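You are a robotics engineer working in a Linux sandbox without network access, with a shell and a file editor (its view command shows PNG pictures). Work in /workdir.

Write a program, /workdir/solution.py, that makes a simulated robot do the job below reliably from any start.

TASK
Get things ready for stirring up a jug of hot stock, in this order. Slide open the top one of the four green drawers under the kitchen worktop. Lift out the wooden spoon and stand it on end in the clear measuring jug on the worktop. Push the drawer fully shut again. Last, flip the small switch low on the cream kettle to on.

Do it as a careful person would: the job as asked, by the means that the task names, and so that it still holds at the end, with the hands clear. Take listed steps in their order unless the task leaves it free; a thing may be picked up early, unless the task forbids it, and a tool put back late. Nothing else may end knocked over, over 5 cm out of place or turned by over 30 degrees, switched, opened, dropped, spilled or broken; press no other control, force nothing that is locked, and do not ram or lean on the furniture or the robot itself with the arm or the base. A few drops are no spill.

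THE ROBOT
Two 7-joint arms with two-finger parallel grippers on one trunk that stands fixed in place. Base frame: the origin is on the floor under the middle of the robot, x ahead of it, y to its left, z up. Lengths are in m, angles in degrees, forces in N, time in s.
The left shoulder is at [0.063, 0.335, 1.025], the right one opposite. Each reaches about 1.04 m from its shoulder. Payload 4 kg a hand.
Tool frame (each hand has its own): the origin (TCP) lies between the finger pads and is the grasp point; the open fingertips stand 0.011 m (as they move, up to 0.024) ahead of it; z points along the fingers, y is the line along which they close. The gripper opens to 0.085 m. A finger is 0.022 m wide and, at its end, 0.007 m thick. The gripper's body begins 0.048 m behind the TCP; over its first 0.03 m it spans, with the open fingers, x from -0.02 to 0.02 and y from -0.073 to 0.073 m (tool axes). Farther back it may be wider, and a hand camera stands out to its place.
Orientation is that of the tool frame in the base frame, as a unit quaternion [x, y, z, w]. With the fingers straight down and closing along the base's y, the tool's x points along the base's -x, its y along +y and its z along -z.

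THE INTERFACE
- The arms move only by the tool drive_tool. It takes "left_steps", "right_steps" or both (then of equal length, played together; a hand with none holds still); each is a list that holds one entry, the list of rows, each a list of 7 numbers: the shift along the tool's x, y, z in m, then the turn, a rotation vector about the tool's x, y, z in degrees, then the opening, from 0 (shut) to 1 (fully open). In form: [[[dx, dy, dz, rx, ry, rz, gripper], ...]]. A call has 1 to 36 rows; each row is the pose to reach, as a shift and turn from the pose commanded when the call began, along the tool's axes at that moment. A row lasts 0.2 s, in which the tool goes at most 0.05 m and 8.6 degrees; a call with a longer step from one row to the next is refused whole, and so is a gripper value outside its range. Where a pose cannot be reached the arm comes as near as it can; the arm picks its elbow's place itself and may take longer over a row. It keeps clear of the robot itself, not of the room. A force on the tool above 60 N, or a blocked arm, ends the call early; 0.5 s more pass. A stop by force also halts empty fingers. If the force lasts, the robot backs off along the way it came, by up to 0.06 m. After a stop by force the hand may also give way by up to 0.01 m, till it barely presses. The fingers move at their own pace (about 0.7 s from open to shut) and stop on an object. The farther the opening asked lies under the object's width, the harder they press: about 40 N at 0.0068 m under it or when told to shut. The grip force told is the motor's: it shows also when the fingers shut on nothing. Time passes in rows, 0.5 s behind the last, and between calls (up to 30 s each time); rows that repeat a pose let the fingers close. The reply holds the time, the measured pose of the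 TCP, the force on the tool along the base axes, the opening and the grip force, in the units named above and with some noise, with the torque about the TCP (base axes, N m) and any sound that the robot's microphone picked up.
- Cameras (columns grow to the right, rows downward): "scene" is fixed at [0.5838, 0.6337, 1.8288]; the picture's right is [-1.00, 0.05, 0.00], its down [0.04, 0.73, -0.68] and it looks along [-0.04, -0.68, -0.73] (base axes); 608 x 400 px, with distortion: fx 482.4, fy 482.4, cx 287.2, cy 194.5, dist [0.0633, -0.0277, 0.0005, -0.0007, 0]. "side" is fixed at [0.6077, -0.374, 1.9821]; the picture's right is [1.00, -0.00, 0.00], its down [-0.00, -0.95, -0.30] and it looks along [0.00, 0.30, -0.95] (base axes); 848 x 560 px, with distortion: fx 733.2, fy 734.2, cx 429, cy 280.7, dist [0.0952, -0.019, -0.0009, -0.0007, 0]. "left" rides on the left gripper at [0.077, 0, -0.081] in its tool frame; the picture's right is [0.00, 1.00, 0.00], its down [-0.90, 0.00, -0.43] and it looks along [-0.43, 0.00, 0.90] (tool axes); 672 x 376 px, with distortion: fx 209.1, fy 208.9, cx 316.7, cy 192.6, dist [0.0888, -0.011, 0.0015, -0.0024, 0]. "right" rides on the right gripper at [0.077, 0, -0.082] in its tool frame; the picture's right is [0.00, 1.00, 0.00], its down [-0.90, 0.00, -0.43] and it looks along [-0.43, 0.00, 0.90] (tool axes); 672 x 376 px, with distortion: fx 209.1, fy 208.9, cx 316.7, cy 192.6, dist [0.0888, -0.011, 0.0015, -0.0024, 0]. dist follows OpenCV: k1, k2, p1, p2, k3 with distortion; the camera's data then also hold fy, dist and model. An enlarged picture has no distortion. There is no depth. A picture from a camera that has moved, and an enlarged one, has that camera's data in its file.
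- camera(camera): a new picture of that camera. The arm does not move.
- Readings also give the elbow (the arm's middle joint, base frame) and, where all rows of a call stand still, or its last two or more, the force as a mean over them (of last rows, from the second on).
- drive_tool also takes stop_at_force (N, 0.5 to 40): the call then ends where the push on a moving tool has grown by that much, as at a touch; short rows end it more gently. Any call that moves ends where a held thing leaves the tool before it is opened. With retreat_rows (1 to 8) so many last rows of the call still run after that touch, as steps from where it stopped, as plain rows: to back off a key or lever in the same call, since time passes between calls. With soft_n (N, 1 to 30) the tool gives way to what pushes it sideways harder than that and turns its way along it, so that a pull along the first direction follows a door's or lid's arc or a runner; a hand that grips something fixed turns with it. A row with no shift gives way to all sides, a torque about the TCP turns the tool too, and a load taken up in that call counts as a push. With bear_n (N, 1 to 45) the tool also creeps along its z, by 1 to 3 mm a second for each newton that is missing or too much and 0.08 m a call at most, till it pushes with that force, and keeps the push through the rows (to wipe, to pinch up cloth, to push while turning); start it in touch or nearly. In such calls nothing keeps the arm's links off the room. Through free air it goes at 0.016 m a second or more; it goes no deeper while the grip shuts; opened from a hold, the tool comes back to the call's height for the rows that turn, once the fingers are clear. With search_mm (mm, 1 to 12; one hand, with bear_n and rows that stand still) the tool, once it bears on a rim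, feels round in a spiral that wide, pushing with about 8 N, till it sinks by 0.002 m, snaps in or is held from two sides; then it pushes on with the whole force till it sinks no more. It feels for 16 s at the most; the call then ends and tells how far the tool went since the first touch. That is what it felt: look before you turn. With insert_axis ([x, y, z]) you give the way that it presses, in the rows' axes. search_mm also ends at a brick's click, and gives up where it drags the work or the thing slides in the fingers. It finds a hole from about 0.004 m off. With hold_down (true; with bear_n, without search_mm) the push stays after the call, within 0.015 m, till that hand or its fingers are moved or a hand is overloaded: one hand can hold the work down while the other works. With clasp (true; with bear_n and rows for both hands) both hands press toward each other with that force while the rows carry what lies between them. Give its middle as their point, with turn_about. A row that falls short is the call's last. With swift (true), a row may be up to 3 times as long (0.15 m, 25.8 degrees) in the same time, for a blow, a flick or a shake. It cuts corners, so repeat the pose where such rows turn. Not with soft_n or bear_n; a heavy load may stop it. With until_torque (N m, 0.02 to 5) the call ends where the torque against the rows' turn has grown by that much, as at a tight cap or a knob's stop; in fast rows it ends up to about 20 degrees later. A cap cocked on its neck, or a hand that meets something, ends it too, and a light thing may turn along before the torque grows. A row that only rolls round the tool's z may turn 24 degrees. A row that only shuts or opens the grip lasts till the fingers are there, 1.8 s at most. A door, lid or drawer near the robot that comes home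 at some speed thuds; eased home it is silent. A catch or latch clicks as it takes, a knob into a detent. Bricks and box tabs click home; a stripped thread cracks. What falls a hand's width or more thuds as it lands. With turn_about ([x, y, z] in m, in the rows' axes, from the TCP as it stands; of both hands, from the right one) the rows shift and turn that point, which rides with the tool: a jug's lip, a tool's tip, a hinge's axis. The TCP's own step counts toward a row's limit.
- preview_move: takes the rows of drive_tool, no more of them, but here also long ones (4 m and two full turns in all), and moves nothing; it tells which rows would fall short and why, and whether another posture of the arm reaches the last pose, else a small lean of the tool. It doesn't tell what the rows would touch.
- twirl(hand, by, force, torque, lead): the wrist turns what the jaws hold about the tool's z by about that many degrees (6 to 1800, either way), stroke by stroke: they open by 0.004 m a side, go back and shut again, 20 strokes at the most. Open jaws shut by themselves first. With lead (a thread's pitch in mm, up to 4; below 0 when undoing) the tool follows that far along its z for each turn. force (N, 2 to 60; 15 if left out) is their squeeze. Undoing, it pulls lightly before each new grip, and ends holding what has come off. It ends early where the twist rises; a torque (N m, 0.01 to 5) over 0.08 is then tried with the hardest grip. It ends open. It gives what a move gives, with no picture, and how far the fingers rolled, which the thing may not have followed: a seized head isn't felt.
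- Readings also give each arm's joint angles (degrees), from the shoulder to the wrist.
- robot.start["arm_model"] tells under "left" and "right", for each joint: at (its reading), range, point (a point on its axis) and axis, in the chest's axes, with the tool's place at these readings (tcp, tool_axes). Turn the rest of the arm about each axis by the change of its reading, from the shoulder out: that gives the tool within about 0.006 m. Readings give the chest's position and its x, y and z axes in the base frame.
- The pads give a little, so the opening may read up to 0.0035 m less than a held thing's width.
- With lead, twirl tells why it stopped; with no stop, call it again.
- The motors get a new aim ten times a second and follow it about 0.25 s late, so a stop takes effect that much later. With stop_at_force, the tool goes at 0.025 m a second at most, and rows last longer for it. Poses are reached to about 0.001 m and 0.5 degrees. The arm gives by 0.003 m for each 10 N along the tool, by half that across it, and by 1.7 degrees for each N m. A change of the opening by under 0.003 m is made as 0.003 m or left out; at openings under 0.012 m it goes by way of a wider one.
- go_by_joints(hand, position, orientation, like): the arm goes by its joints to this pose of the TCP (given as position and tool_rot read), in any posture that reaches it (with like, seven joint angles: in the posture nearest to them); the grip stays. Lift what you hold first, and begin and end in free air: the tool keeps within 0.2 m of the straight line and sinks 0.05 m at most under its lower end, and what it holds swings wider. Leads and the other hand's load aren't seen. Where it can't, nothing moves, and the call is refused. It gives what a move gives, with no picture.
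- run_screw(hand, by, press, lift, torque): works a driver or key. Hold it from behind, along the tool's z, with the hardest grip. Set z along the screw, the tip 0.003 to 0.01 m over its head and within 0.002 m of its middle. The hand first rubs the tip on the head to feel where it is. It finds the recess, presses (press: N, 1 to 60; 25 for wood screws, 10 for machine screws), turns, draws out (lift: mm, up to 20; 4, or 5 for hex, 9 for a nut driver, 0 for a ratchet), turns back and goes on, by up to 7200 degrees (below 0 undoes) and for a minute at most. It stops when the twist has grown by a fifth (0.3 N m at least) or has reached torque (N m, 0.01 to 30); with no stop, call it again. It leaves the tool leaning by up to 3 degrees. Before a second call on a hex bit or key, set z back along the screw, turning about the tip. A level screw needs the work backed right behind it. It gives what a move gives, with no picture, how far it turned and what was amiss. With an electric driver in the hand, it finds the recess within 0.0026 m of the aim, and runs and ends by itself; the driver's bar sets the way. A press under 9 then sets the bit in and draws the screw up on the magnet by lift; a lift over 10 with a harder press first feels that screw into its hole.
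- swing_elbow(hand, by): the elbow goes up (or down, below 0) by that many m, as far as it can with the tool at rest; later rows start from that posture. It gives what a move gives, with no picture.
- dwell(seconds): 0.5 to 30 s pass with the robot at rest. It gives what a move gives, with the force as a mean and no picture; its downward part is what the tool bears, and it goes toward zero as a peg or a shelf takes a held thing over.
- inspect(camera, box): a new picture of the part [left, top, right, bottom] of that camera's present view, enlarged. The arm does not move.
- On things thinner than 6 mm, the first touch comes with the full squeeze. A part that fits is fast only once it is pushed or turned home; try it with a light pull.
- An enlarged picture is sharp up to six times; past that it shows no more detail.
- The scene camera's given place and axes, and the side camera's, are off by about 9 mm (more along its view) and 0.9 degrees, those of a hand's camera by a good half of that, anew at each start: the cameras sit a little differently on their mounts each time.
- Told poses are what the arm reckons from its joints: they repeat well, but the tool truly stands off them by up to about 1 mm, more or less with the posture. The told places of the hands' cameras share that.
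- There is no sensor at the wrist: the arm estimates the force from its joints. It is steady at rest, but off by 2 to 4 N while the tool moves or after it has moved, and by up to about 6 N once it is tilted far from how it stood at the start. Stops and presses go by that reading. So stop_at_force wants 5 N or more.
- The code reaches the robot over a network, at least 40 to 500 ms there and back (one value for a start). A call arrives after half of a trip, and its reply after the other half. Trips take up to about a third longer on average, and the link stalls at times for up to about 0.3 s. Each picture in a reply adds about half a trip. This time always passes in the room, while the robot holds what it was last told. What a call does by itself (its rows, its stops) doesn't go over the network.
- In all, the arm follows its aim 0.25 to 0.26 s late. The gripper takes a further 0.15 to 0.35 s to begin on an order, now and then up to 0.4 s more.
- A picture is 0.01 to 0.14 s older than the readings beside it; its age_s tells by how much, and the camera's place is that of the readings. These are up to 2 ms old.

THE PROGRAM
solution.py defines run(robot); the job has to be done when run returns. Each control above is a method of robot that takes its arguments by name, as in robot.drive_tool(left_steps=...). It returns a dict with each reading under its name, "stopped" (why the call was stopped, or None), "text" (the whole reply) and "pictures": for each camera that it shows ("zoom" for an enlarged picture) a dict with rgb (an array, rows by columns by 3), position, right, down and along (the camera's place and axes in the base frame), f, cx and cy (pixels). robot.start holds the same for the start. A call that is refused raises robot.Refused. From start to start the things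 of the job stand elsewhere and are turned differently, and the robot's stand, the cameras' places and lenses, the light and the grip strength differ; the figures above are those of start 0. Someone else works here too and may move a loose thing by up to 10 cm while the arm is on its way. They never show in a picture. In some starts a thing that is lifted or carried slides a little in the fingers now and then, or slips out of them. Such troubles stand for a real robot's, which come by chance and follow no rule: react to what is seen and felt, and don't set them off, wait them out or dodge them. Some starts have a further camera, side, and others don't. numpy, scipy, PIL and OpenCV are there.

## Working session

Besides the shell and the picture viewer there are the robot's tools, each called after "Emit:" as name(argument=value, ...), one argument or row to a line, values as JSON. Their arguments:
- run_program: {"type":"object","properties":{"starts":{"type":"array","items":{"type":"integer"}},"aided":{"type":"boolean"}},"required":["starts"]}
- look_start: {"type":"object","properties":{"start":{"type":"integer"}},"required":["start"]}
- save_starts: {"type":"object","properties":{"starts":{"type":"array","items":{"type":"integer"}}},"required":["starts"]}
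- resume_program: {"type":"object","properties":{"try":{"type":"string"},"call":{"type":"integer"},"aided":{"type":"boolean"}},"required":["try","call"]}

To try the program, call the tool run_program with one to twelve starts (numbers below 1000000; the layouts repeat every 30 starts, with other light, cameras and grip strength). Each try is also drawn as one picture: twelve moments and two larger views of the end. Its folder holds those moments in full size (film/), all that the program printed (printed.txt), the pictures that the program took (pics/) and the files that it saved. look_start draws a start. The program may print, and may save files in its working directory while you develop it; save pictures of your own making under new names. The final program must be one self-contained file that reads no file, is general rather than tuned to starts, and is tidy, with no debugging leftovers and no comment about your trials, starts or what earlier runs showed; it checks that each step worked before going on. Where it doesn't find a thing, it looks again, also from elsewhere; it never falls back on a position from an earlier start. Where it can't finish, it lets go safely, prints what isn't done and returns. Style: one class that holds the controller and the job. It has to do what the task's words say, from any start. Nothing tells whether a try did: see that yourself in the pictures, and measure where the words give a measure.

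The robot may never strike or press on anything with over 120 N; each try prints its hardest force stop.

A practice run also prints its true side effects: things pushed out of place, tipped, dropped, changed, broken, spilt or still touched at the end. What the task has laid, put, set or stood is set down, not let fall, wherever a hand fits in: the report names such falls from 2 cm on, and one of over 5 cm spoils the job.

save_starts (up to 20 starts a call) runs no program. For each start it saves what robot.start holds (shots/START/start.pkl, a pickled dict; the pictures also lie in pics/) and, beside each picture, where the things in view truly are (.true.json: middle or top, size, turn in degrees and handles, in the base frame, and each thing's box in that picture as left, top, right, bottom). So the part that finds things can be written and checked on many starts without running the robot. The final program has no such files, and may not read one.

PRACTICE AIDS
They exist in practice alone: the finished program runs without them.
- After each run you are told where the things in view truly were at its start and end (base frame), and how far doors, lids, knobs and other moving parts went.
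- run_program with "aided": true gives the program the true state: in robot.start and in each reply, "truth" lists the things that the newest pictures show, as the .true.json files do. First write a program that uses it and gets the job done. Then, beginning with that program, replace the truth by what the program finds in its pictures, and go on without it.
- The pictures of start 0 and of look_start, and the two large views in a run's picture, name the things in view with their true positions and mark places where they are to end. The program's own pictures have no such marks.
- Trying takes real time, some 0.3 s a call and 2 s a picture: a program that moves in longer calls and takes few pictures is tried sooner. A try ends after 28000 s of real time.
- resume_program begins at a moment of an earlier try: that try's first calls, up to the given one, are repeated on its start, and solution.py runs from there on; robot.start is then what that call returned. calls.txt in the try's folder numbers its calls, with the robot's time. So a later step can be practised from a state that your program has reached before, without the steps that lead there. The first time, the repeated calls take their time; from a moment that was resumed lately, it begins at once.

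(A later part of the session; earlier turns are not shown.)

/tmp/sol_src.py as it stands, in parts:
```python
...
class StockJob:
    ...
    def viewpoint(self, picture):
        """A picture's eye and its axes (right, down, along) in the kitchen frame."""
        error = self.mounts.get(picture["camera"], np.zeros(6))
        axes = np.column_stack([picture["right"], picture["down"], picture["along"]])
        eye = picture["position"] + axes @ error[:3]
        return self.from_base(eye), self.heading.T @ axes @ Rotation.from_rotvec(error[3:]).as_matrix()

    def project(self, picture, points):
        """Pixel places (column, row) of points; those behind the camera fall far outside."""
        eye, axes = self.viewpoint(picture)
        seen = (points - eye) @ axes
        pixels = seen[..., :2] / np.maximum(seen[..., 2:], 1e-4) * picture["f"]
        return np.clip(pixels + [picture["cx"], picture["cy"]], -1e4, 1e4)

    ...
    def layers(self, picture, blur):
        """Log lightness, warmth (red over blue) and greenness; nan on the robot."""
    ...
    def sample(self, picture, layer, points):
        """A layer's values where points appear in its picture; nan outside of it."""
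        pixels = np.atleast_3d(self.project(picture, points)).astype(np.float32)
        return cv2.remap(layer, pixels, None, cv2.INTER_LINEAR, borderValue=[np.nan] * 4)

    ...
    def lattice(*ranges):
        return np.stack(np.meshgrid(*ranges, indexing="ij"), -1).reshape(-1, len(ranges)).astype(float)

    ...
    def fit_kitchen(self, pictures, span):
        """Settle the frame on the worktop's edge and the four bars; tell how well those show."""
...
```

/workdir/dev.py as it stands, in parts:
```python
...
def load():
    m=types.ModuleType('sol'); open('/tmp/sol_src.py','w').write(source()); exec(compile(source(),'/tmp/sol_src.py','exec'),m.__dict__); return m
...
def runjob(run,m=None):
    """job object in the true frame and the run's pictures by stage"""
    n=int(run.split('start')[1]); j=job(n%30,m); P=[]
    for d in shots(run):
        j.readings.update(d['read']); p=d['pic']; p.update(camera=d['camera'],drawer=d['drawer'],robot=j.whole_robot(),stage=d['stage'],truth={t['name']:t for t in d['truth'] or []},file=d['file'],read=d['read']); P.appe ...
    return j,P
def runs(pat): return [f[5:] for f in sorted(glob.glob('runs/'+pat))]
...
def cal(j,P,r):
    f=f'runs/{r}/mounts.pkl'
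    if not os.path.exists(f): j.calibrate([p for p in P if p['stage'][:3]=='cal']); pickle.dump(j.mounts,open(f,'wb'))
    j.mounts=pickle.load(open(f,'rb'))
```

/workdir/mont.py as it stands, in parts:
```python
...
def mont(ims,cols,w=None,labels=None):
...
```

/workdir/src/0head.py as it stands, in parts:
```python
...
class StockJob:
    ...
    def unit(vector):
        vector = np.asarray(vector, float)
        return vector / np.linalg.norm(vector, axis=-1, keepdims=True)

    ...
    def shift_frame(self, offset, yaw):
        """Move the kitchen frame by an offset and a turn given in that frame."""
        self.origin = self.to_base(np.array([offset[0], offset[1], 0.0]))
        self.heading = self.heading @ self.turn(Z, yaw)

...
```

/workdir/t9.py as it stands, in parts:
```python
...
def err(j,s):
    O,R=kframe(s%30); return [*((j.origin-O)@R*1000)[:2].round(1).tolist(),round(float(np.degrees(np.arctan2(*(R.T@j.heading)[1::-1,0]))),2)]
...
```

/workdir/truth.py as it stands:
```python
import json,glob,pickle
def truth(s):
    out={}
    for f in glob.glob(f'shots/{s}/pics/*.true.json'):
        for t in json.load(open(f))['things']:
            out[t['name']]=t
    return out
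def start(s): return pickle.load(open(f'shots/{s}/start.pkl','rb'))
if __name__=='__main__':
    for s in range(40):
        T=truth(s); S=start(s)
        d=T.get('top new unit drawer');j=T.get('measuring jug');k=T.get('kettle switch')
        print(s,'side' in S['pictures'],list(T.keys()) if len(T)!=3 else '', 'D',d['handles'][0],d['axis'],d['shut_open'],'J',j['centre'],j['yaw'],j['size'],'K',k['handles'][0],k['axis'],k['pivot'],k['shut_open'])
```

```bash
cd /workdir && cat src/3job.py
```

```text
    # -------------------------------------------------------------- drawer

    def bar_pose(self, opened, pitch, yaw, flip):
        """The tool's pose on the drawer's handle."""
        closing = self.direction(0, 90 - pitch)
        fingers = self.turn(closing, yaw) @ self.direction(0, -pitch)
        return np.array([-opened, 0, self.BAR_HEIGHT]), self.tool_frame(fingers, flip * closing)

    @staticmethod
    def backed(pose, distance):
        return pose[0] - distance * pose[1][:, 2], pose[1]

    def drawer_room(self):
        """How far the drawer can come out before it nears the robot's shelf."""
        travels = np.arange(0, self.DRAWER_TRAVEL, 0.001)
        outline = np.linspace([0.048, -0.272, 0.72], [0.048, 0.272, 0.72], 110)
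        gaps = self.box_distance(self.to_base(outline - travels[:, None, None] * X), self.TRUNK).min(1)
        return travels[np.minimum.accumulate(gaps) > 0.004][-1]

    def grip_bar(self, goal):
        """Take hold of the handle so that it can be slid to goal; return the path."""
        widest = max(goal, self.drawer)
        order = 1 if goal > self.drawer else -1
        travels = np.array([0, 0, min(0.07, widest), widest, widest])[::order]
        if min(goal, self.drawer) > 0:
            travels = np.maximum(travels, min(goal, self.drawer))
        options = []
        for hand, pitch, steeper, yaw, swing, flip in product(
                HANDS, (15, 30), (0, 25), range(-40, 41, 20), (0, -20, 20), (1, -1)):
            if abs(yaw + swing) <= 50:
                _, inner, middle, outer, _ = np.sort(travels)
                near, far = self.bar_pose(inner, pitch, yaw, flip), self.bar_pose(
                    outer, pitch + steeper, yaw + swing, flip)
                poses = [self.backed(near, 0.07), near, self.bar_pose(middle, pitch, yaw, flip),
                         far, self.backed(far, 0.045)]
                options.append(self.option(hand, poses[::order], abs(yaw) / 40 + steeper / 25 + abs(swing) / 20))
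        choice = self.take_up(options, 0.04, opened=travels, touching=1)
        if choice:
            self.drive(choice.hand, choice.poses[1:2], stop_at_force=10)
            self.set_grip(choice.hand, 0)
        return choice

    def let_go_of_bar(self, hand):
        self.drawer = max(0.0, -self.pose(hand)[0][0])
        self.set_grip(hand, 0.04)
        self.drive(hand, [self.backed(self.pose(hand), 0.045)])

    def open_drawer(self):
        goal = self.drawer_room()
        while not (choice := self.grip_bar(goal)):
            goal -= 0.03
            if goal < 0.2:
                raise RuntimeError("no arm can pull the drawer open")
        hand = choice.hand
        near, far = choice.poses[2:4]
        self.drive(hand, [near, self.between(near, far, 0.92)], step=0.02)
        self.drive(hand, [far], step=0.005, stop_at_force=10)
        self.let_go_of_bar(hand)

    def shut_drawer(self):
        choice = self.grip_bar(0.0)
        if not choice:
            raise RuntimeError("no arm can push the drawer shut")
        hand = choice.hand
        near, home = choice.poses[2:4]
        self.drive(hand, [near, self.between(near, home, 0.7)], step=0.02)
        for force in (15, 30, 40):
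            self.drive(hand, [(home[0] + 0.015 * X, home[1])], step=0.004, stop_at_force=force)
            if self.pose(hand)[0][0] > -0.002:
                break
        self.let_go_of_bar(hand)

    # --------------------------------------------------------------- spoon

    def spoon_balls(self, end, along):
        handle = self.rod(end + 0.004 * along, end + 0.23 * along, 0.007)
        return np.vstack([handle, self.rod(end + 0.245 * along, end + 0.278 * along, 0.024)])

    def wall_gap(self, balls):
        """How far balls stay inside the front and side walls of the drawer."""
        gaps = np.minimum(balls[..., 0] - self.DRAWER_INSIDE + self.drawer,
                          self.DRAWER_SIDE - np.abs(balls[..., 1]))
        return (gaps - balls[..., 3]).min(-1)

    def pinches(self, spoon, places, tilts, rolls, twists):
        """Ways to pinch the lying spoon for which the hand has room.

        The place counts from the handle's end. The hand tilts toward that end
        and rolls about the spoon; a twisted pinch swings the spoon into line.
        """
        end, along = spoon
        found = []
        for place, tilt, roll, twist, flip in product(places, tilts, rolls, twists, (1, -1)):
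            line = self.turn(Z, twist) @ along
            across, point = np.cross(Z, line), end + place * along
            swing = self.turn(line, roll)
            axes = self.tool_frame(swing @ self.turn(across, -tilt) @ -Z, flip * swing @ across)
            held = 0.048 if place > 0.23 else 0.012
            width = held + 0.024 + 0.0002 * abs(twist)
            rise = 0.011 * abs(axes[2, 0]) + (held / 2 + 0.007) * abs(axes[2, 1])
            tip = point + line * 0.008 * tilt / 45
            tip[2] = end[2] - self.SPOON_RADIUS + rise
            pose = tip - self.FINGERTIP * axes[:, 2], axes
            balls = self.placed(self.hand_balls(width, False), pose[0][None], axes[None])[0]
            gap = (self.room_distance(balls[:, :3], self.drawer) - balls[:, 3]).min()
            tips = np.column_stack([tip + np.outer([-1, 1], across * width / 2), [0.012, 0.012]])
            swung = point - place * line, line
            if min(gap - 0.004, self.wall_gap(tips), self.wall_gap(self.spoon_balls(*swung)) + 0.003) > 0:
                cost = abs(roll) / 10 + abs(twist) / 20 + 100 * max(0, 0.015 - gap)
                found.append(SimpleNamespace(pose=pose, width=width, held=held, spoon=swung, cost=cost,
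                                             place=place, tilt=tilt, flip=flip))
        return found

    def standing_options(self, hand, held, jug):
        """Ways to stand the held spoon in the jug and lean it on the rim."""
        end, along = held
        tip = end + self.SPOON_LENGTH * along
        upright = self.tool_frame(-along, Y).T
        options = []
        for azimuth in range(0, 360, 10):
            axes = self.turn(Z, azimuth) @ upright
            away = axes[:, 1] @ self.unit(jug - self.kettle)
            toward = axes[:, 1] * (1 if away > 0 else -1)
            foot = jug + self.JUG_FLOOR * Z
            tipping = self.turn(np.cross(Z, toward), 17)
            above = jug + (self.JUG_HEIGHT + 0.04) * Z - axes @ tip, axes
            down = foot - axes @ tip, axes
            pivot = foot + 0.02 * Z
            leant = pivot + tipping @ (down[0] - pivot), tipping @ axes
            options.append(self.option(hand, [above, down, leant, self.backed(leant, 0.07)],
                                       3 * (1 - abs(away)), toward=toward))
        return options

    @staticmethod
    def seen_from(pose, spoon):
        return (spoon[0] - pose[0]) @ pose[1], spoon[1] @ pose[1]

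    def lifting_options(self, spoon):
        """Grips from which the spoon can be lifted out and stood in the jug."""
        options, reachable = [], {}
        for pinch in self.pinches(spoon, (0.06, 0.08, 0.1, 0.12), (0, 15, 30), (0,), (0, -20, 20)):
            balls = self.spoon_balls(*pinch.spoon)
            slide = max(0, (balls[:, 0] + balls[:, 3]).max() - self.WORKTOP_EDGE + 0.02) * -X
            if self.wall_gap(balls + np.r_[slide, 0]) < 0.005:
                continue
            place, axes = pinch.pose
            poses = [self.backed(pinch.pose, 0.06), pinch.pose, (place + 0.01 * Z, axes),
                     (place + slide + 0.01 * Z, axes), (place + slide + 0.15 * Z, axes)]
            cost = pinch.cost + abs(pinch.place - 0.08) * 30 + abs(pinch.tilt - 15) / 30
            for hand in HANDS:
                kind = hand, pinch.tilt, pinch.flip
                if kind not in reachable:
                    held = self.seen_from(pinch.pose, pinch.spoon)
                    ways = self.rank(self.standing_options(hand, held, self.jug)[::2], 0.012,
                                     ignore=HANDS, seeds=8)
                    reachable[kind] = len({id(way.poses) for way in ways})
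                if reachable[kind] > 1:
                    options.append(self.option(hand, poses, cost + 2 / reachable[kind], pinch=pinch))
        return options

    def dragging_options(self, spoon):
        """Ways to draw the spoon toward the open middle of the drawer, crosswise."""
        middle = np.array([(self.DRAWER_INSIDE - self.drawer + self.WORKTOP_EDGE) / 2, 0, spoon[0][2]])

        def misplacement(end, along):
            ends = np.array([end, end + self.SPOON_LENGTH * along]) - middle
            return np.abs(ends[:, 0]).max() + 0.5 * abs(ends[:, 1].mean())

        pinches = self.pinches(spoon, (0.012, 0.02, 0.04, 0.08, 0.12, 0.16, 0.2, 0.263),
                               (0, 15, 30, 40, 48, -15, -30, -40), (0, 10, -10), (0, 20, -20, 38, -38))
        for pinch in pinches:
            pinch.cost += abs(pinch.tilt) / 40 + 40 * max(0, 0.04 - pinch.place)
            pinch.cost += 1 + pinch.cost if pinch.held > 0.02 else 0
        options = []
        drags = ((1, 1), (1, 0.6), (0.6, 0.6), (1, 0.3), (0.6, 0.3), (1, 0), (0.6, 0), (0.35, 0))
        for pinch, crosswise, (draw, share) in product(
                sorted(pinches, key=lambda pinch: pinch.cost)[:40], (Y, -Y), drags):
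            (end, along), (place, axes) = pinch.spoon, pinch.pose
            point = end + pinch.place * along
            angle = share * np.degrees(np.arctan2(np.cross(along, crosswise)[2], along @ crosswise))
            line = self.turn(Z, angle) @ along
            way = middle + (pinch.place - self.SPOON_LENGTH / 2) * line - point
            way = np.array([draw * (middle[0] - point[0]), min(draw, 0.2 + share) * way[1], 0])
            gain = misplacement(end, along) - misplacement(point + way - pinch.place * line, line)
            if along @ crosswise < -0.4 or gain < 0.02:
                continue
            poses, gaps = [], []
            for gone, turned, lift in ((0, 0, 5), (0.4, 0, 5), (0.7, 0.5, 5), (1, 1, 5), (1, 1, 1), (1, 1, 55)):
                swing, pivot = self.turn(Z, angle * turned), point + gone * way + 0.001 * lift * Z
                poses.append((pivot + swing @ (place - point), swing @ axes))
                gaps.append(self.wall_gap(self.spoon_balls(pivot + swing @ (end - point), swing @ along)))
            if min(gaps[1:]) > 0.004:
                poses = [self.backed(pinch.pose, 0.06), pinch.pose, *poses]
                options += [self.option(hand, poses, pinch.cost - 15 * gain, pinch=pinch) for hand in HANDS]
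        return options

    def close_on_spoon(self, choice):
        """From the first pose of a choice, feel for the floor and pinch."""
        hand, pinch = choice.hand, choice.pinch
        self.set_grip(hand, pinch.width)
        self.drive(hand, [self.backed(pinch.pose, 0.015)], step=0.015)
        self.drive(hand, [self.backed(pinch.pose, -0.006)], step=0.003, stop_at_force=6)
        self.drive(hand, [self.backed(self.pose(hand), 0.0015)])
        self.set_grip(hand, 0)
        return abs(self.width(hand) - pinch.held) < 0.006

    def rise_from_drawer(self, hand):
        """Lift the hand off the drawer's floor, upward or backward as there is room."""
        place, axes = self.pose(hand)
        ends = place + 0.055 * self.unit(Z * np.linspace(1, 0, 5)[:, None]
                                         - axes[:, 2] * np.linspace(0, 1, 5)[:, None])
        shape = self.hand_balls(self.width(hand), False)
        balls = self.placed(shape, ends, np.tile(axes, (5, 1, 1)))
        gaps = (self.room_distance(balls[..., :3], self.drawer) - shape[:, 3]).min(1)
        self.drive(hand, [(ends[gaps.argmax()], axes)], step=0.02)

    def pick_up_spoon(self):
        """Get the spoon into a hand and clear of the drawer; return that hand."""
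        for _ in range(8):
            spoon = self.find_spoon()
            choice = self.take_up(self.lifting_options(spoon), 0.04, touching=1)
            lifting = choice is not None
            choice = choice or self.take_up(self.dragging_options(spoon), 0.04, touching=1)
            if not choice:
                raise RuntimeError("the spoon is out of reach")
            hand = choice.hand
            if self.spoon_moved(hand, spoon):
                continue
            if self.close_on_spoon(choice):
                held = self.seen_from(self.pose(hand), choice.pinch.spoon)
                stopped = self.drive(hand, choice.poses[2:] if lifting else choice.poses[2:-1], step=0.015)
                if lifting and not stopped and self.width(hand) > 0.006:
                    self.held = held
                    self.loads[hand] = self.spoon_balls(*held)
                    return hand
            self.set_grip(hand, choice.pinch.width)
            self.rise_from_drawer(hand)
        raise RuntimeError("the spoon would not stay in the fingers")

    def stand_spoon(self, hand):
        choice = self.travel_to_best(self.standing_options(hand, self.held, self.jug), 0.012, touching=1)
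        if not choice:
            raise RuntimeError("the spoon can't be brought over the jug")
        self.watch(hand)
        above, down, leant, away = choice.poses
        self.drive(hand, [(down[0] + 0.03 * Z, down[1])], step=0.02)
        self.drive(hand, [(down[0] - 0.03 * Z, down[1])], step=0.004, stop_at_force=5)
        self.shift(hand, 0.002 * Z)
        rise = (self.pose(hand)[0][2] - down[0][2]) * Z
        self.drive(hand, [(leant[0] + rise, leant[1])], step=0.01)
        self.set_grip(hand, 0.06)
        self.loads[hand] = np.zeros((0, 4))
        self.drive(hand, [self.backed(self.pose(hand), 0.07)], step=0.015)
        self.things["spoon"] = [[*(self.jug + reach * choice.toward)[:2], 0.03, 0.03, 0.29]
                                for reach in (0.05, 0.08, 0.11)]

    # -------------------------------------------------------------- kettle

    def pressing_options(self, paddle, outward):
        """Ways to bring the shut fingertips' lowest corner down on the paddle."""
        options, hand_shape = [], self.hand_balls(0, False)
        for azimuth, pitch, roll in product(range(-120, 121, 5), (12, 18, 26, 36, 48, 60, 72, 84),
                                            range(0, 360, 30)):
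            across = self.turn(Z, azimuth) @ np.cross(outward, Z)
            fingers = self.turn(across, pitch) @ np.cross(across, Z)
            axes = self.tool_frame(fingers, self.turn(fingers, roll) @ across)
            touch = paddle - axes @ (self.FINGERTIP * Z - np.sign(axes[2].round(3)) * [0.011, 0.007, 0])
            balls = self.placed(hand_shape, touch[None] - 0.012 * Z, axes[None])[0]
            gap = (self.room_distance(balls[:, :3], self.drawer) - balls[:, 3]).min()
            if gap > 0.004:
                over = touch + 0.015 * Z, axes
                poses = [self.backed(over, 0.06), over, (touch - 0.012 * Z, axes)]
                cost = 150 * max(0, 0.025 - gap) + max(0, 30 - pitch) / 30
                options += [self.option(hand, poses, cost) for hand in HANDS]
        return options

    def press_switch(self, paddle, outward):
        options = self.pressing_options(paddle, outward)
        choice = self.take_up(options, 0.0, touching=1)
        if not choice:
            raise RuntimeError("no arm can reach the kettle's switch")
        hand = choice.hand
        self.drive(hand, choice.poses[1:2], step=0.015)
        for force in (6, 12, 20, 30):
            self.drive(hand, choice.poses[2:], step=0.003, stop_at_force=force)
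            self.probe(hand)
        self.drive(hand, choice.poses[1::-1], step=0.015)
```

```bash
cd /workdir && cat dbg.py e6.py dev.py lg.sh t9.py
```

```text
import pickle, time
class Dev(StockJob):
    """debug wrapper"""
    def __init__(self, robot):
        super().__init__(robot); self.truth={}; self.n=0; self.note(robot.start)
    def log(self,*a):
        with open('log.txt','a') as f: print(*a,file=f)
    def note(self,rep):
        for t in rep.get('truth') or []: self.truth[t['name']]=t
    def true_frame(self):
        d=self.truth['top new unit drawer']; x=-self.unit(d['axis'])
        return (np.array(d['handles'][0])+x*d['now'])*[1,1,0],np.column_stack([x,np.cross(Z,x),Z])
    def call(self,control,**a):
        try: rep=super().call(control,**a)
        except self.robot.Refused as e:
            self.log('  REFUSED',control,str(e)[:200]); raise
        self.note(rep); self.n+=1
        h=a.get('hand') or ('left' if 'left_steps' in a else 'right' if 'right_steps' in a else None)
        if h and control!='preview_move':
            extra={k:v for k,v in a.items() if k in('stop_at_force','soft_n','bear_n')}
            snd=[l for l in rep['text'].split('\n') if not l.startswith(('t:','left','right','chest'))]
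            dq=np.abs(self.joints(h)-a['like']).max().round() if 'like' in a else ''
            self.log(f"  #{self.n} t={rep['t']} {control[:5]} {h[0]} p={np.round(self.pose(h)[0],3)} F={np.round(self.force(h),1)} w={self.width(h)} q={np.round(self.joints(h)).astype(int).tolist()} {dq} {extra or ''} {rep['stopped'] or ''} {snd or ''}")
        for name,pic in (rep.get('pictures') or {}).items():
            ok,jpg=cv2.imencode('.png',pic['rgb'])
            pickle.dump({'pic':{k:v for k,v in pic.items() if k!='rgb'},'png':jpg,'camera':a.get('camera'),'box':a.get('box'),'truth':rep.get('truth'),'origin':self.origin,'heading':self.heading,'drawer':self.drawer,'stage':getattr(self,'stage',''),
                'read':{k:v for k,v in self.readings.items() if k not in('text','truth','arm_model','pictures')}},open(f'p{self.n:03d}.pkl','wb'))
        return rep
    def tspoon(j):
        t=j.truth['wooden spoon']; c=j.from_base(t['centre']); h=j.from_base(t['handles'][0]); a=j.unit(c-h)
        return c,a,t
    def say(j,*a): j.log('>>',*a)
    def tell(j,tag):
        c,a,t=j.tspoon(); j.say(tag,'spoon',c.round(3),a.round(2),'tilt',t['tilt'],'jug',j.from_base(j.truth['measuring jug']['centre']).round(3),j.truth['measuring jug']['tilt'])
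        for h in HANDS:
            if len(j.loads[h]):
                e,l=j.seen_from(j.pose(h),(c-.15*a,a)); j.say('   in hand',e.round(3),l.round(2),'believed',j.held[0].round(3),j.held[1].round(2))
    def find_spoon(j):
        j.stage='inside'; j.truth.pop('wooden spoon',None)
        j.look(np.array([.07-j.drawer/2,0,.78]),.27,(.45,.38,.52),(0,-40,40,-80,80),(62,72,52))
        if 'wooden spoon' not in j.truth or j.drawer<.3:
            j.stage='low'; j.look(np.array([.06,0,.77]),.22,(.38,.32,.45),(0,-20,20),(35,42))
        c,a,t=j.tspoon(); j.tell('found')
        a=j.unit(a*[1,1,0]); e=c-.15*a; e[2]=j.DRAWER_FLOOR+.007
        return e,a
    def spoon_moved(j,h,spoon):
        j.stage='pregrasp'; p=j.pose(h); j.snap(h,p[0]+.08*p[1][:,2],.2); c,a,t=j.tspoon(); j.tell('pregrasp')
        return np.linalg.norm(c-spoon[0]-.15*spoon[1])>.008
    def tjug(j):
        t=j.truth['measuring jug']; c=j.from_base(t['centre']); h=j.from_base(t['handles'][0]); 
        u=j.unit((h-c)*[1,1,0]); j.place_jug(c-.015*u,np.degrees(np.arctan2(u[1],u[0])))
    def watch(j,h):
        j.tell('hover'); j.stage='hoverown'; j.call('inspect',camera=h,box=[0,0,672,376])
        j.stage='watch'; r=j.look(j.jug+.2*Z,.24,(.55,.7,.85),(0,-30,30,-60,60,-90,90),(30,20,42),hands=(j.other(h),),ignore=('jug',)); j.tell('watch %s'%bool(r))
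    def probe(j,h):
        j.stage='pressing'; p=j.pose(h); j.snap(h,p[0]+.02*p[1][:,2],.05); j.say('switch',j.truth['kettle switch']['now'])
    def whole(j):
        j.origin,j.heading=j.true_frame(); t0=time.process_time()
        j.things['unknown']=[[.2,y,.21,.21,.26] for y in np.arange(-.6,.21,.1)]
        for h in HANDS:
            sh=j.from_base(j.arms[h].points[1]); t=np.array([.13,-.22,.97]); az=np.degrees(np.arctan2(*(t-sh)[1::-1]))
            j.park(j.other(h))
            for k,(dist,da,el,roll) in enumerate(((.5,0,45,0),(.6,-18,38,90),(.45,0,58,180),(.55,18,42,270))):
                j.stage='cal'+h[0]+str(k)
                if not j.look(t,.26,(dist,dist*1.2,dist*1.45),(az+da,az+da/2,az),(el,el-10,el-20),hands=(h,),ignore=('unknown',),rolls=(roll,roll-30,roll+30)): print('no',j.stage)
        del j.things['unknown']; j.place_kettle([.252,-.128],-130); j.tjug()
        j.stage='front'; j.look(np.array([0,0,.72]),.3,(.45,.38),(0,-20,20,-40,40),(25,35,15))
        j.say('open'); j.open_drawer(); j.say('drawer',j.drawer)
        for k in range(3):
            h=j.pick_up_spoon(); j.stage='lifted'; p=j.pose(h); j.snap(h,p[0]+.02*p[1][:,2],.2); j.tell('lifted')
            j.stand_spoon(h); j.stage='stood'; j.snap(j.other(h),j.jug+.15*Z,.2); j.tell('stood')
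            if j.tspoon()[2]['tilt']>40: break
        j.say('shut'); j.shut_drawer()
        pad=j.from_base(j.truth['kettle switch']['handles'][0]); out=j.unit((pad-j.from_base(j.truth['kettle switch']['pivot']))*[1,1,0])
        j.stage='switch'; j.look(pad,.12,(.3,.38),(0,-20,20,60,80),(35,45,25),ignore=('kettle',))
        j.press_switch(pad+.004*Z+.002*out,out)
        j.stage='switched'; j.look(pad,.12,(.3,.38),(0,-20,20,60,80),(35,45,25),ignore=('kettle',))
        j.say('cpu',time.process_time()-t0)
def run(robot):
    try: Dev(robot).whole()
    except RuntimeError as e: print(e)
"""offline helpers: build class from src, fake robot"""
import glob,numpy as np,types,time
from scipy.spatial.transform import Rotation
from truth import truth,start
from geo import kframe
def source(): return ''.join(open(f).read() for f in sorted(glob.glob('src/[0-9]*.py')))
def load():
    m=types.ModuleType('sol'); open('/tmp/sol_src.py','w').write(source()); exec(compile(source(),'/tmp/sol_src.py','exec'),m.__dict__); return m
class Fake:
    class Refused(Exception): pass
    def __init__(s,n): s.start=start(n)
def job(n,m=None,true=True):
    m=m or load(); j=m.StockJob(Fake(n))
    if true: j.origin,j.heading=kframe(n)
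    return j
def setq(j,h,q):
    tcp,ax,_,_=j.chain(h,np.array(q)[None]); j.readings[h+'_joint angles']=list(q); j.readings[h+'_position']=j.to_base(tcp[0]); j.readings[h+'_tool_rot']=Rotation.from_matrix(j.heading@ax[0]).as_quat()
def stands():
    seen={}
    for s in range(30): seen.setdefault(tuple(truth(s)['top new unit drawer']['handles'][0]),s)
    return list(seen.values())
import pickle,cv2
def shot(f):
    d=pickle.load(open(f,'rb')); d['pic']['rgb']=cv2.imdecode(d['png'],1); return d
def shots(pat,stage=None):
    for f in sorted(glob.glob(f'runs/{pat}/p[0-9]*.pkl')):
        d=shot(f); d['file']=f
        if stage is None or d['stage'] in stage: yield d
def runjob(run,m=None):
    """job object in the true frame and the run's pictures by stage"""
    n=int(run.split('start')[1]); j=job(n%30,m); P=[]
    for d in shots(run):
        j.readings.update(d['read']); p=d['pic']; p.update(camera=d['camera'],drawer=d['drawer'],robot=j.whole_robot(),stage=d['stage'],truth={t['name']:t for t in d['truth'] or []},file=d['file'],read=d['read']); P.append(p)
    return j,P
def runs(pat): return [f[5:] for f in sorted(glob.glob('runs/'+pat))]
def startpics(j):
    out=[]
    for name,p in j.robot.start['pictures'].items():
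        K=np.array([[p['f'],0,p['cx']],[0,p.get('fy',p['f']),p['cy']],[0,0,1]]);K2=K.copy();K2[1,1]=K[0,0]
        q={k:v for k,v in p.items() if k not in('dist','fy')}; q['rgb']=cv2.undistort(p['rgb'],K,p.get('dist',np.zeros(5)),None,K2)
        q.update(camera=name,robot=j.whole_robot(),drawer=0.0); out.append(q)
    return out
import os
def cal(j,P,r):
    f=f'runs/{r}/mounts.pkl'
    if not os.path.exists(f): j.calibrate([p for p in P if p['stage'][:3]=='cal']); pickle.dump(j.mounts,open(f,'wb'))
    j.mounts=pickle.load(open(f,'rb'))
#!/bin/bash
grep -v go_by runs/$1/log.txt | sed 's/q=\[[^]]*\]//; s/stopped in row//; s/ (\(left\|right\) hand): the force on the tool changed by as much as was asked[^[]*/ TOUCH /; s/drive //; s/stop_at_force/F/; s/  */ /g; s/\[.stopped[^,]*,\?/[/' | cut -c1-${2:-150}
from dev import *
m=load(); out=[]
def err(j,s):
    O,R=kframe(s%30); return [*((j.origin-O)@R*1000)[:2].round(1).tolist(),round(float(np.degrees(np.arctan2(*(R.T@j.heading)[1::-1,0]))),2)]
if __name__=='__main__':
  for s in range(40):
    j=job(s,m,False); P=startpics(j); t=time.time(); v=j.rough_kitchen(P); e=err(j,s); t=time.time()-t
    v2=j.rough_kitchen([p for p in P if p['camera'] in m.HANDS])
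    print(s,e,round(v),'|',err(j,s),round(v2),end='\n' if s%2 else '     ')
  print(t)
```

```bash
cd /workdir && cat > t10.py <<'EOF'
from dev import *
from t9 import err
m=load()
rng=np.random.default_rng(0)
for r in runs('011_*'):
    j,P=runjob(r,m); cal(j,P,r); s=int(r.split('start')[1]); O,H=j.origin.copy(),j.heading.copy()
    for st in (('cal',),('fro',),('cal','fro')):
        Q=[p for p in P if p['stage'][:3] in st]; out=[]
        for k in range(3):
            j.origin,j.heading=O.copy(),H.copy(); j.shift_frame(rng.uniform(-1,1,2)*[.015,.035],rng.uniform(-2,2))
            t=time.time(); v=j.fit_kitchen(Q,.05); out.append((err(j,s),round(float(v),2)))
        print(s,st,out,round(time.time()-t,1))
EOF
python t10.py; cat mont.py
```

```text
16 ('cal',) [([-1.2, 2.5, -0.24], 0.18), ([2.6, -41.7, -0.75], 0.48), ([-1.1, 2.6, -0.23], 0.18)] 1.2
16 ('fro',) [([-1.4, 0.7, 1.56], 0.73), ([-1.4, 0.6, 1.67], 0.72), ([-1.5, -0.2, 1.67], 0.73)] 0.2
16 ('cal', 'fro') [([-1.4, 2.6, -0.19], 0.7), ([-1.2, 2.4, -0.21], 0.69), ([-1.6, 1.7, -0.16], 0.7)] 1.4
17 ('cal',) [([-3.2, -1.6, 0.45], 0.22), ([-2.9, -1.3, 0.44], 0.24), ([-3.1, -2.2, 0.44], 0.22)] 1.6
17 ('fro',) [([-0.8, -0.3, 0.74], 0.83), ([-0.9, -1.0, 0.69], 0.83), ([-1.2, -0.4, 0.37], 0.82)] 0.3
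17 ('cal', 'fro') [([-3.1, -1.7, 0.44], 0.71), ([-2.9, -2.2, 0.45], 0.73), ([-2.7, -1.3, 0.38], 0.75)] 2.4
24 ('cal',) [([-4.8, -0.4, 0.6], 0.18), ([-4.9, -0.9, 0.61], 0.18), ([-4.8, -0.7, 0.56], 0.18)] 1.3
24 ('fro',) [([-2.1, -3.2, 1.99], 0.73), ([0.7, -4.1, -0.24], 0.72), ([-2.4, -3.2, 1.86], 0.73)] 0.3
24 ('cal', 'fro') [([-4.6, -1.3, 0.55], 0.67), ([-4.4, -2.3, 0.53], 0.67), ([-4.4, -1.6, 0.53], 0.67)] 2.2
29 ('cal',) [([-0.4, 0.8, -0.26], 0.26), ([-0.7, -42.9, -0.21], 0.22), ([-0.3, 0.6, -0.28], 0.26)] 1.0
29 ('fro',) [([-2.6, 2.0, 1.06], 0.63), ([-2.5, 2.0, 0.98], 0.63), ([-2.5, 2.0, 0.96], 0.63)] 0.2
29 ('cal', 'fro') [([-1.2, -16.5, -0.17], 0.59), ([-1.4, 1.4, -0.14], 0.62), ([-1.3, -4.4, -0.08], 0.62)] 1.5
5 ('cal',) [([1.3, 0.1, -0.44], 0.29), ([1.0, -44.6, -0.44], 0.29), ([1.4, -27.7, -0.48], 0.3)] 1.6
5 ('fro',) [([-1.4, 3.5, 0.37], 0.54), ([-1.5, 3.4, -0.64], 0.54), ([-1.8, 4.4, 1.12], 0.52)] 0.2
5 ('cal', 'fro') [([-1.5, 3.4, -0.1], 0.55), ([-1.3, 2.9, -0.13], 0.55), ([1.5, 3.1, -0.45], 0.41)] 1.1
import cv2,numpy as np
def mont(ims,cols,w=None,labels=None):
    out=[]
    for i,im in enumerate(ims):
        if w: im=cv2.resize(im,(w,int(im.shape[0]*w/im.shape[1])),interpolation=cv2.INTER_AREA if w<im.shape[1] else cv2.INTER_CUBIC)
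        im=im.copy()
        if labels is not None: cv2.putText(im,str(labels[i]),(4,16),0,0.55,(0,255,255),2)
        out.append(im)
    H=max(i.shape[0] for i in out);W=max(i.shape[1] for i in out)
    rows=(len(out)+cols-1)//cols
    M=np.zeros((rows*H,cols*W,3),np.uint8)
    for k,im in enumerate(out):
        r,c=divmod(k,cols);M[r*H:r*H+im.shape[0],c*W:c*W+im.shape[1]]=im
    return M
```

```bash
cd /workdir && cat > t11.py <<'EOF'
from dev import *
from mont import mont
import sys
m=load()
ims=[];lab=[]
for r in ['011_start24','011_start29']:
    j,P=runjob(r,m); cal(j,P,r)
    for p in [p for p in P if p['stage'] in('call0','calr1','front')]:
        im=p['rgb'][...,::-1].copy()
        for z in (.91,.87):
            for q in j.project(p,j.lattice([0],np.linspace(-.7,.3,21),[z])): cv2.circle(im,tuple(np.round(q).astype(int)),1,(0,0,255),-1)
        for q in j.project(p,j.lattice([0],[-.1,0,.1],(j.BAR_HEIGHT,*j.LOWER_BARS))): cv2.circle(im,tuple(np.round(q).astype(int)),1,(255,0,255),-1)
        ims.append(im); lab.append(r[4:]+p['stage'])
cv2.imwrite('v/a.png',mont([ims[k] for k in (0,3,1,4,2,5)],2,None,[lab[k] for k in (0,3,1,4,2,5)]))
EOF
python t11.py
```

```text
(no output)
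```

View /workdir/v/a.png

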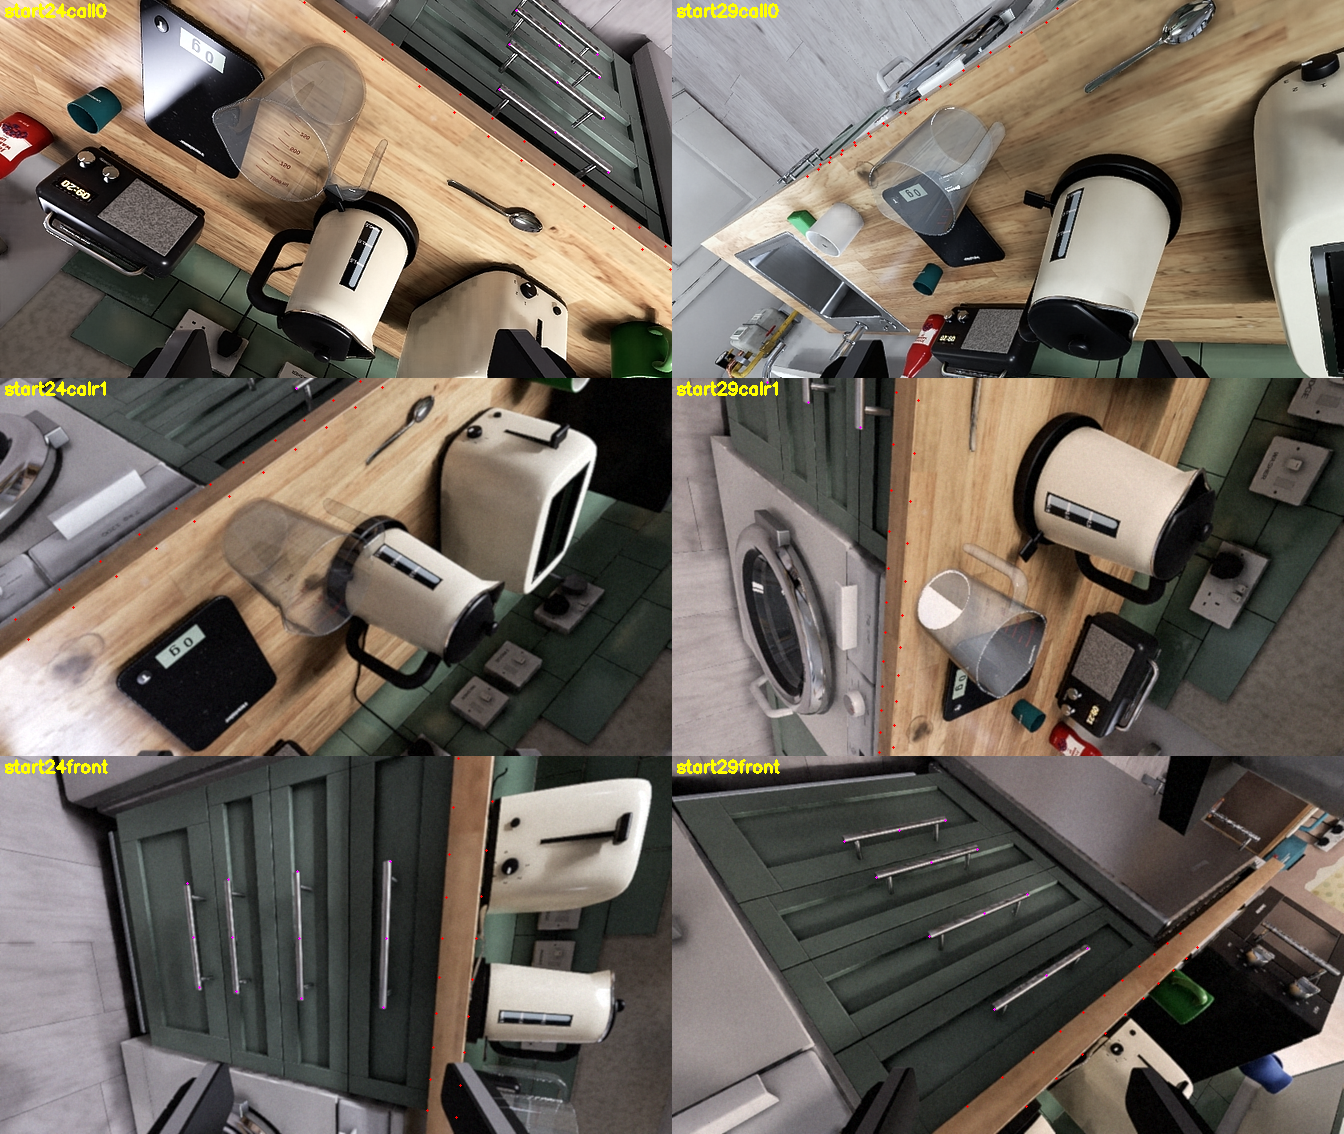

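```bash
cd /workdir && cat > t12.py <<'EOF'
from dev import *
m=load(); X,Y,Z=np.eye(3)
for r in runs('011_*'):
    j,P=runjob(r,m); cal(j,P,r)
    for p in [p for p in P if p['stage'][:3] in('cal','fro')]:
        eye=j.viewpoint(p)[0]; L=j.layers(p,.8); out=[]
        for y0 in np.arange(-.7,.35,.15):
            e=j.lattice([0],np.linspace(y0-.07,y0+.07,20),[.87 if eye[0]<0 else .91]); up=j.unit(np.cross(e-eye,Y))
            ks=np.arange(-.015,.0151,.0005)
            v=j.sample(p,L[1],e[None]+ks[:,None,None]*up[None])
            if np.isnan(v).mean()>.5: out.append('  . '); continue
            g=np.nanmean(v[4:]-v[:-4],1); out.append('%4.1f'%(ks[2:-2][np.nanargmax(g)]*1000))
        print(r[9:],p['stage'],eye.round(2),' '.join(out))
EOF
python t12.py 2>/dev/null
```

```text
16 call0 [-0.18 -0.05  1.32] -5.0 -4.0 -2.5 -2.5 -2.0 -0.5   . 
16 call1 [-0.19  0.12  1.34]   .  -3.5 -2.5 -2.0 -2.5   .    . 
16 call2 [-0.08 -0.11  1.35] -3.5 -2.5 -1.5 -0.5 -1.0   .    . 
16 call3 [-0.27 -0.14  1.33]   .    .  -2.5 -3.0 -2.0   .    . 
16 calr0 [-0.19 -0.33  1.32]   .    .  -2.0 -3.0 -2.5   .    . 
16 calr1 [-0.33 -0.23  1.34]   .  -3.0 -2.0 -2.0 -2.0   .    . 
16 calr2 [-0.09 -0.3   1.34]   .    .  -1.5 -2.5 -1.0  0.0  0.0
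16 calr3 [-0.19 -0.46  1.33]   .    .  -1.5 -3.0 -2.5 -2.0 -1.5
16 front [-0.39  0.    0.91]   .    .  -5.5 -4.5 -4.0 -2.5 -1.5
17 call0 [-0.25 -0.07  1.26]   .    .   0.0 -1.5 -2.5 -3.0   . 
17 call1 [-0.24  0.09  1.34]   .   1.5  0.5  0.5 -3.5   .    . 
17 call2 [-0.09 -0.13  1.35]  2.0  1.5  1.0  0.0 -3.5   .    . 
17 call3 [-0.28 -0.19  1.34]   .    .    .  -2.0 -3.0 -3.5   . 
17 calr0 [-0.26 -0.35  1.26]   .    .   0.0 -2.5 -3.0   .    . 
17 calr1 [-0.35 -0.23  1.35]   .   1.0  0.0 -2.5 -3.0   .    . 
17 calr2 [-0.1  -0.3   1.36]   .    .   0.5  0.5  0.0 -1.0 -4.5
17 calr3 [-0.21 -0.47  1.34]   .    .  -0.5 -4.0 -4.5 -5.0   . 
17 front [-0.42  0.01  0.91]   .    .  -2.0 -2.0 -2.5 -3.5 -4.0
24 call0 [-0.21 -0.24  1.32]   .    .    .  -3.0 -4.5 -5.5 -5.5
24 call1 [-0.33 -0.1   1.33]   .    .  -0.5 -2.5 -3.5   .    . 
24 call2 [-0.11 -0.23  1.34]  1.0  1.0 -0.5 -1.5 -3.0 -3.5 -6.0
24 call3 [-0.24 -0.36  1.34]   .    .    .  -3.0 -4.5 -5.0   . 
24 calr0 [-0.1  -0.49  1.32]   .    .    .  -2.0 -2.5 -5.0 -6.0
24 calr1 [-0.27 -0.47  1.34]   .   0.0 -1.0 -4.0 -5.0   .    . 
24 calr2 [-0.02 -0.4   1.35]   .    .   0.5 -1.0 -2.5 -3.5 -4.5
24 calr3 [-0.02 -0.6   1.34]   .   0.5 -0.5 -4.0 -2.5 -5.0 -6.0
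24 front [-0.41  0.    0.91]   .    .    .    .  -4.5 -5.5 -5.5
29 call0 [-0.06  0.08  1.32]  0.0  0.0  1.5  2.5  3.0   .    . 
29 call1 [0.02 0.24 1.34] -4.5 -2.5 -2.0 -1.5 -0.5 -0.5   . 
29 call2 [ 0.01 -0.02  1.35] -2.5 -2.0 -1.5 -1.5 -0.5   .    . 
29 call3 [-0.18  0.04  1.34]   .    .  -1.5 -2.0 -2.5 -2.0   . 
29 calr0 [-0.22 -0.16  1.32] -3.0 -2.5 -2.5 -4.5 -4.5   .    . 
29 calr1 [-0.29 -0.    1.33]   .  -2.5 -2.0 -3.5 -3.5   .    . 
29 calr2 [-0.1  -0.17  1.35] -2.5 -2.0 -1.5 -1.5 -2.0 -2.0 -3.0
29 calr3 [-0.27 -0.28  1.34]   .    .    .  -3.5 -4.0 -3.5   . 
29 front [-0.31 -0.26  0.9 ]   .    .    .    .  -3.5 -4.0 -5.5
5 call0 [-0.03  0.09  1.32] -3.0 -2.0 -1.5  0.0  0.5   .    . 
5 call1 [0.06 0.25 1.34] -6.0 -3.5 -2.0 -1.0  0.0  0.0   . 
5 call2 [ 0.02 -0.    1.35] -3.5 -2.5 -1.5 -0.5  0.0   .    . 
5 call3 [-0.15  0.07  1.34]   .  -3.0 -2.5 -2.0 -2.5 -2.0   . 
5 calr0 [-0.22 -0.14  1.32] -3.0 -2.5 -3.0 -4.0 -4.0   .    . 
5 calr1 [-0.28  0.03  1.34]   .    .  -2.5 -3.5 -3.0   .    . 
5 calr2 [-0.1  -0.16  1.35] -1.5   .  -1.0 -1.0 -1.5 -1.0   . 
5 calr3 [-0.28 -0.25  1.34]   .    .    .  -3.5 -3.0 -2.5   . 
5 front [-0.31 -0.27  0.91]   .    .    .    .  -4.5 -4.5 -4.5
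```

```bash
cd /workdir && cat geo.py truth.py | head -60; python -c "
from truth import truth
t=truth(0)
for k,v in t.items(): print(k,{a:b for a,b in v.items() if a in('centre','axis','turn','size','handles')})
" | cut -c1-190
```

```text
import numpy as np, cv2, pickle
from truth import *
def KM(p): return np.array([[p['f'],0,p['cx']],[0,p.get('fy',p['f']),p['cy']],[0,0,1.]])
def RM(p): return np.array([p['right'],p['down'],p['along']])
def ray(p,uv):
    n=cv2.undistortPoints(np.array(uv,float).reshape(-1,1,2),KM(p),np.array(p.get('dist',np.zeros(5)),float)).reshape(-1,2)
    d=np.column_stack([n,np.ones(len(n))])@RM(p); return d/np.linalg.norm(d,axis=1,keepdims=True)
def onz(p,uv,z):
    d=ray(p,uv); return p['position']+d*((z-p['position'][2])/d[:,2])[:,None]
def proj(p,P):
    c=(np.array(P,float).reshape(-1,3)-p['position'])@RM(p).T
    return cv2.projectPoints(c,np.zeros(3),np.zeros(3),KM(p),np.array(p.get('dist',np.zeros(5)),float))[0].reshape(-1,2)
def kframe(s):
    d=truth(s)['top new unit drawer']; X=-np.array(d['axis']);X/=np.linalg.norm(X); R=np.column_stack([X,np.cross([0,0,1],X),[0,0,1]])
    return np.array(d['handles'][0])*[1,1,0],R
def drawbox(im,p,lo,hi,O=np.zeros(3),R=np.eye(3),col=(0,255,255),sc=1):
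    C=np.array([[x,y,z] for x in (lo[0],hi[0]) for y in (lo[1],hi[1]) for z in (lo[2],hi[2])])
    for i in range(8):
        for b in (1,2,4):
            if not i&b:
                P=np.linspace(C[i],C[i|b],30)@R.T+O
                c=(P-p['position'])@RM(p).T
                P=P[(c[:,2]>0.05)&(np.hypot(c[:,0],c[:,1])<2*c[:,2])]
                if len(P)>1: cv2.polylines(im,[np.int32((proj(p,P)+.5)*sc-.5)],False,col,1)
import json,glob,pickle
def truth(s):
    out={}
    for f in glob.glob(f'shots/{s}/pics/*.true.json'):
        for t in json.load(open(f))['things']:
            out[t['name']]=t
    return out
def start(s): return pickle.load(open(f'shots/{s}/start.pkl','rb'))
if __name__=='__main__':
    for s in range(40):
        T=truth(s); S=start(s)
        d=T.get('top new unit drawer');j=T.get('measuring jug');k=T.get('kettle switch')
        print(s,'side' in S['pictures'],list(T.keys()) if len(T)!=3 else '', 'D',d['handles'][0],d['axis'],d['shut_open'],'J',j['centre'],j['yaw'],j['size'],'K',k['handles'][0],k['axis'],k['pivot'],k['shut_open'])
top new unit drawer {'centre': [0.975, 0.095, 0.778], 'handles': [[0.73, 0.095, 0.796]], 'axis': [-1.0, 0.0, 0.0]}
measuring jug {'centre': [0.797, -0.18, 0.982], 'size': [0.173, 0.12, 0.145], 'handles': [[0.797, -0.1, 0.99]]}
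kettle switch {'centre': [0.91, -0.118, 0.948], 'handles': [[0.907, -0.122, 0.952]], 'axis': [0.77, -0.64, 0.0]}
```

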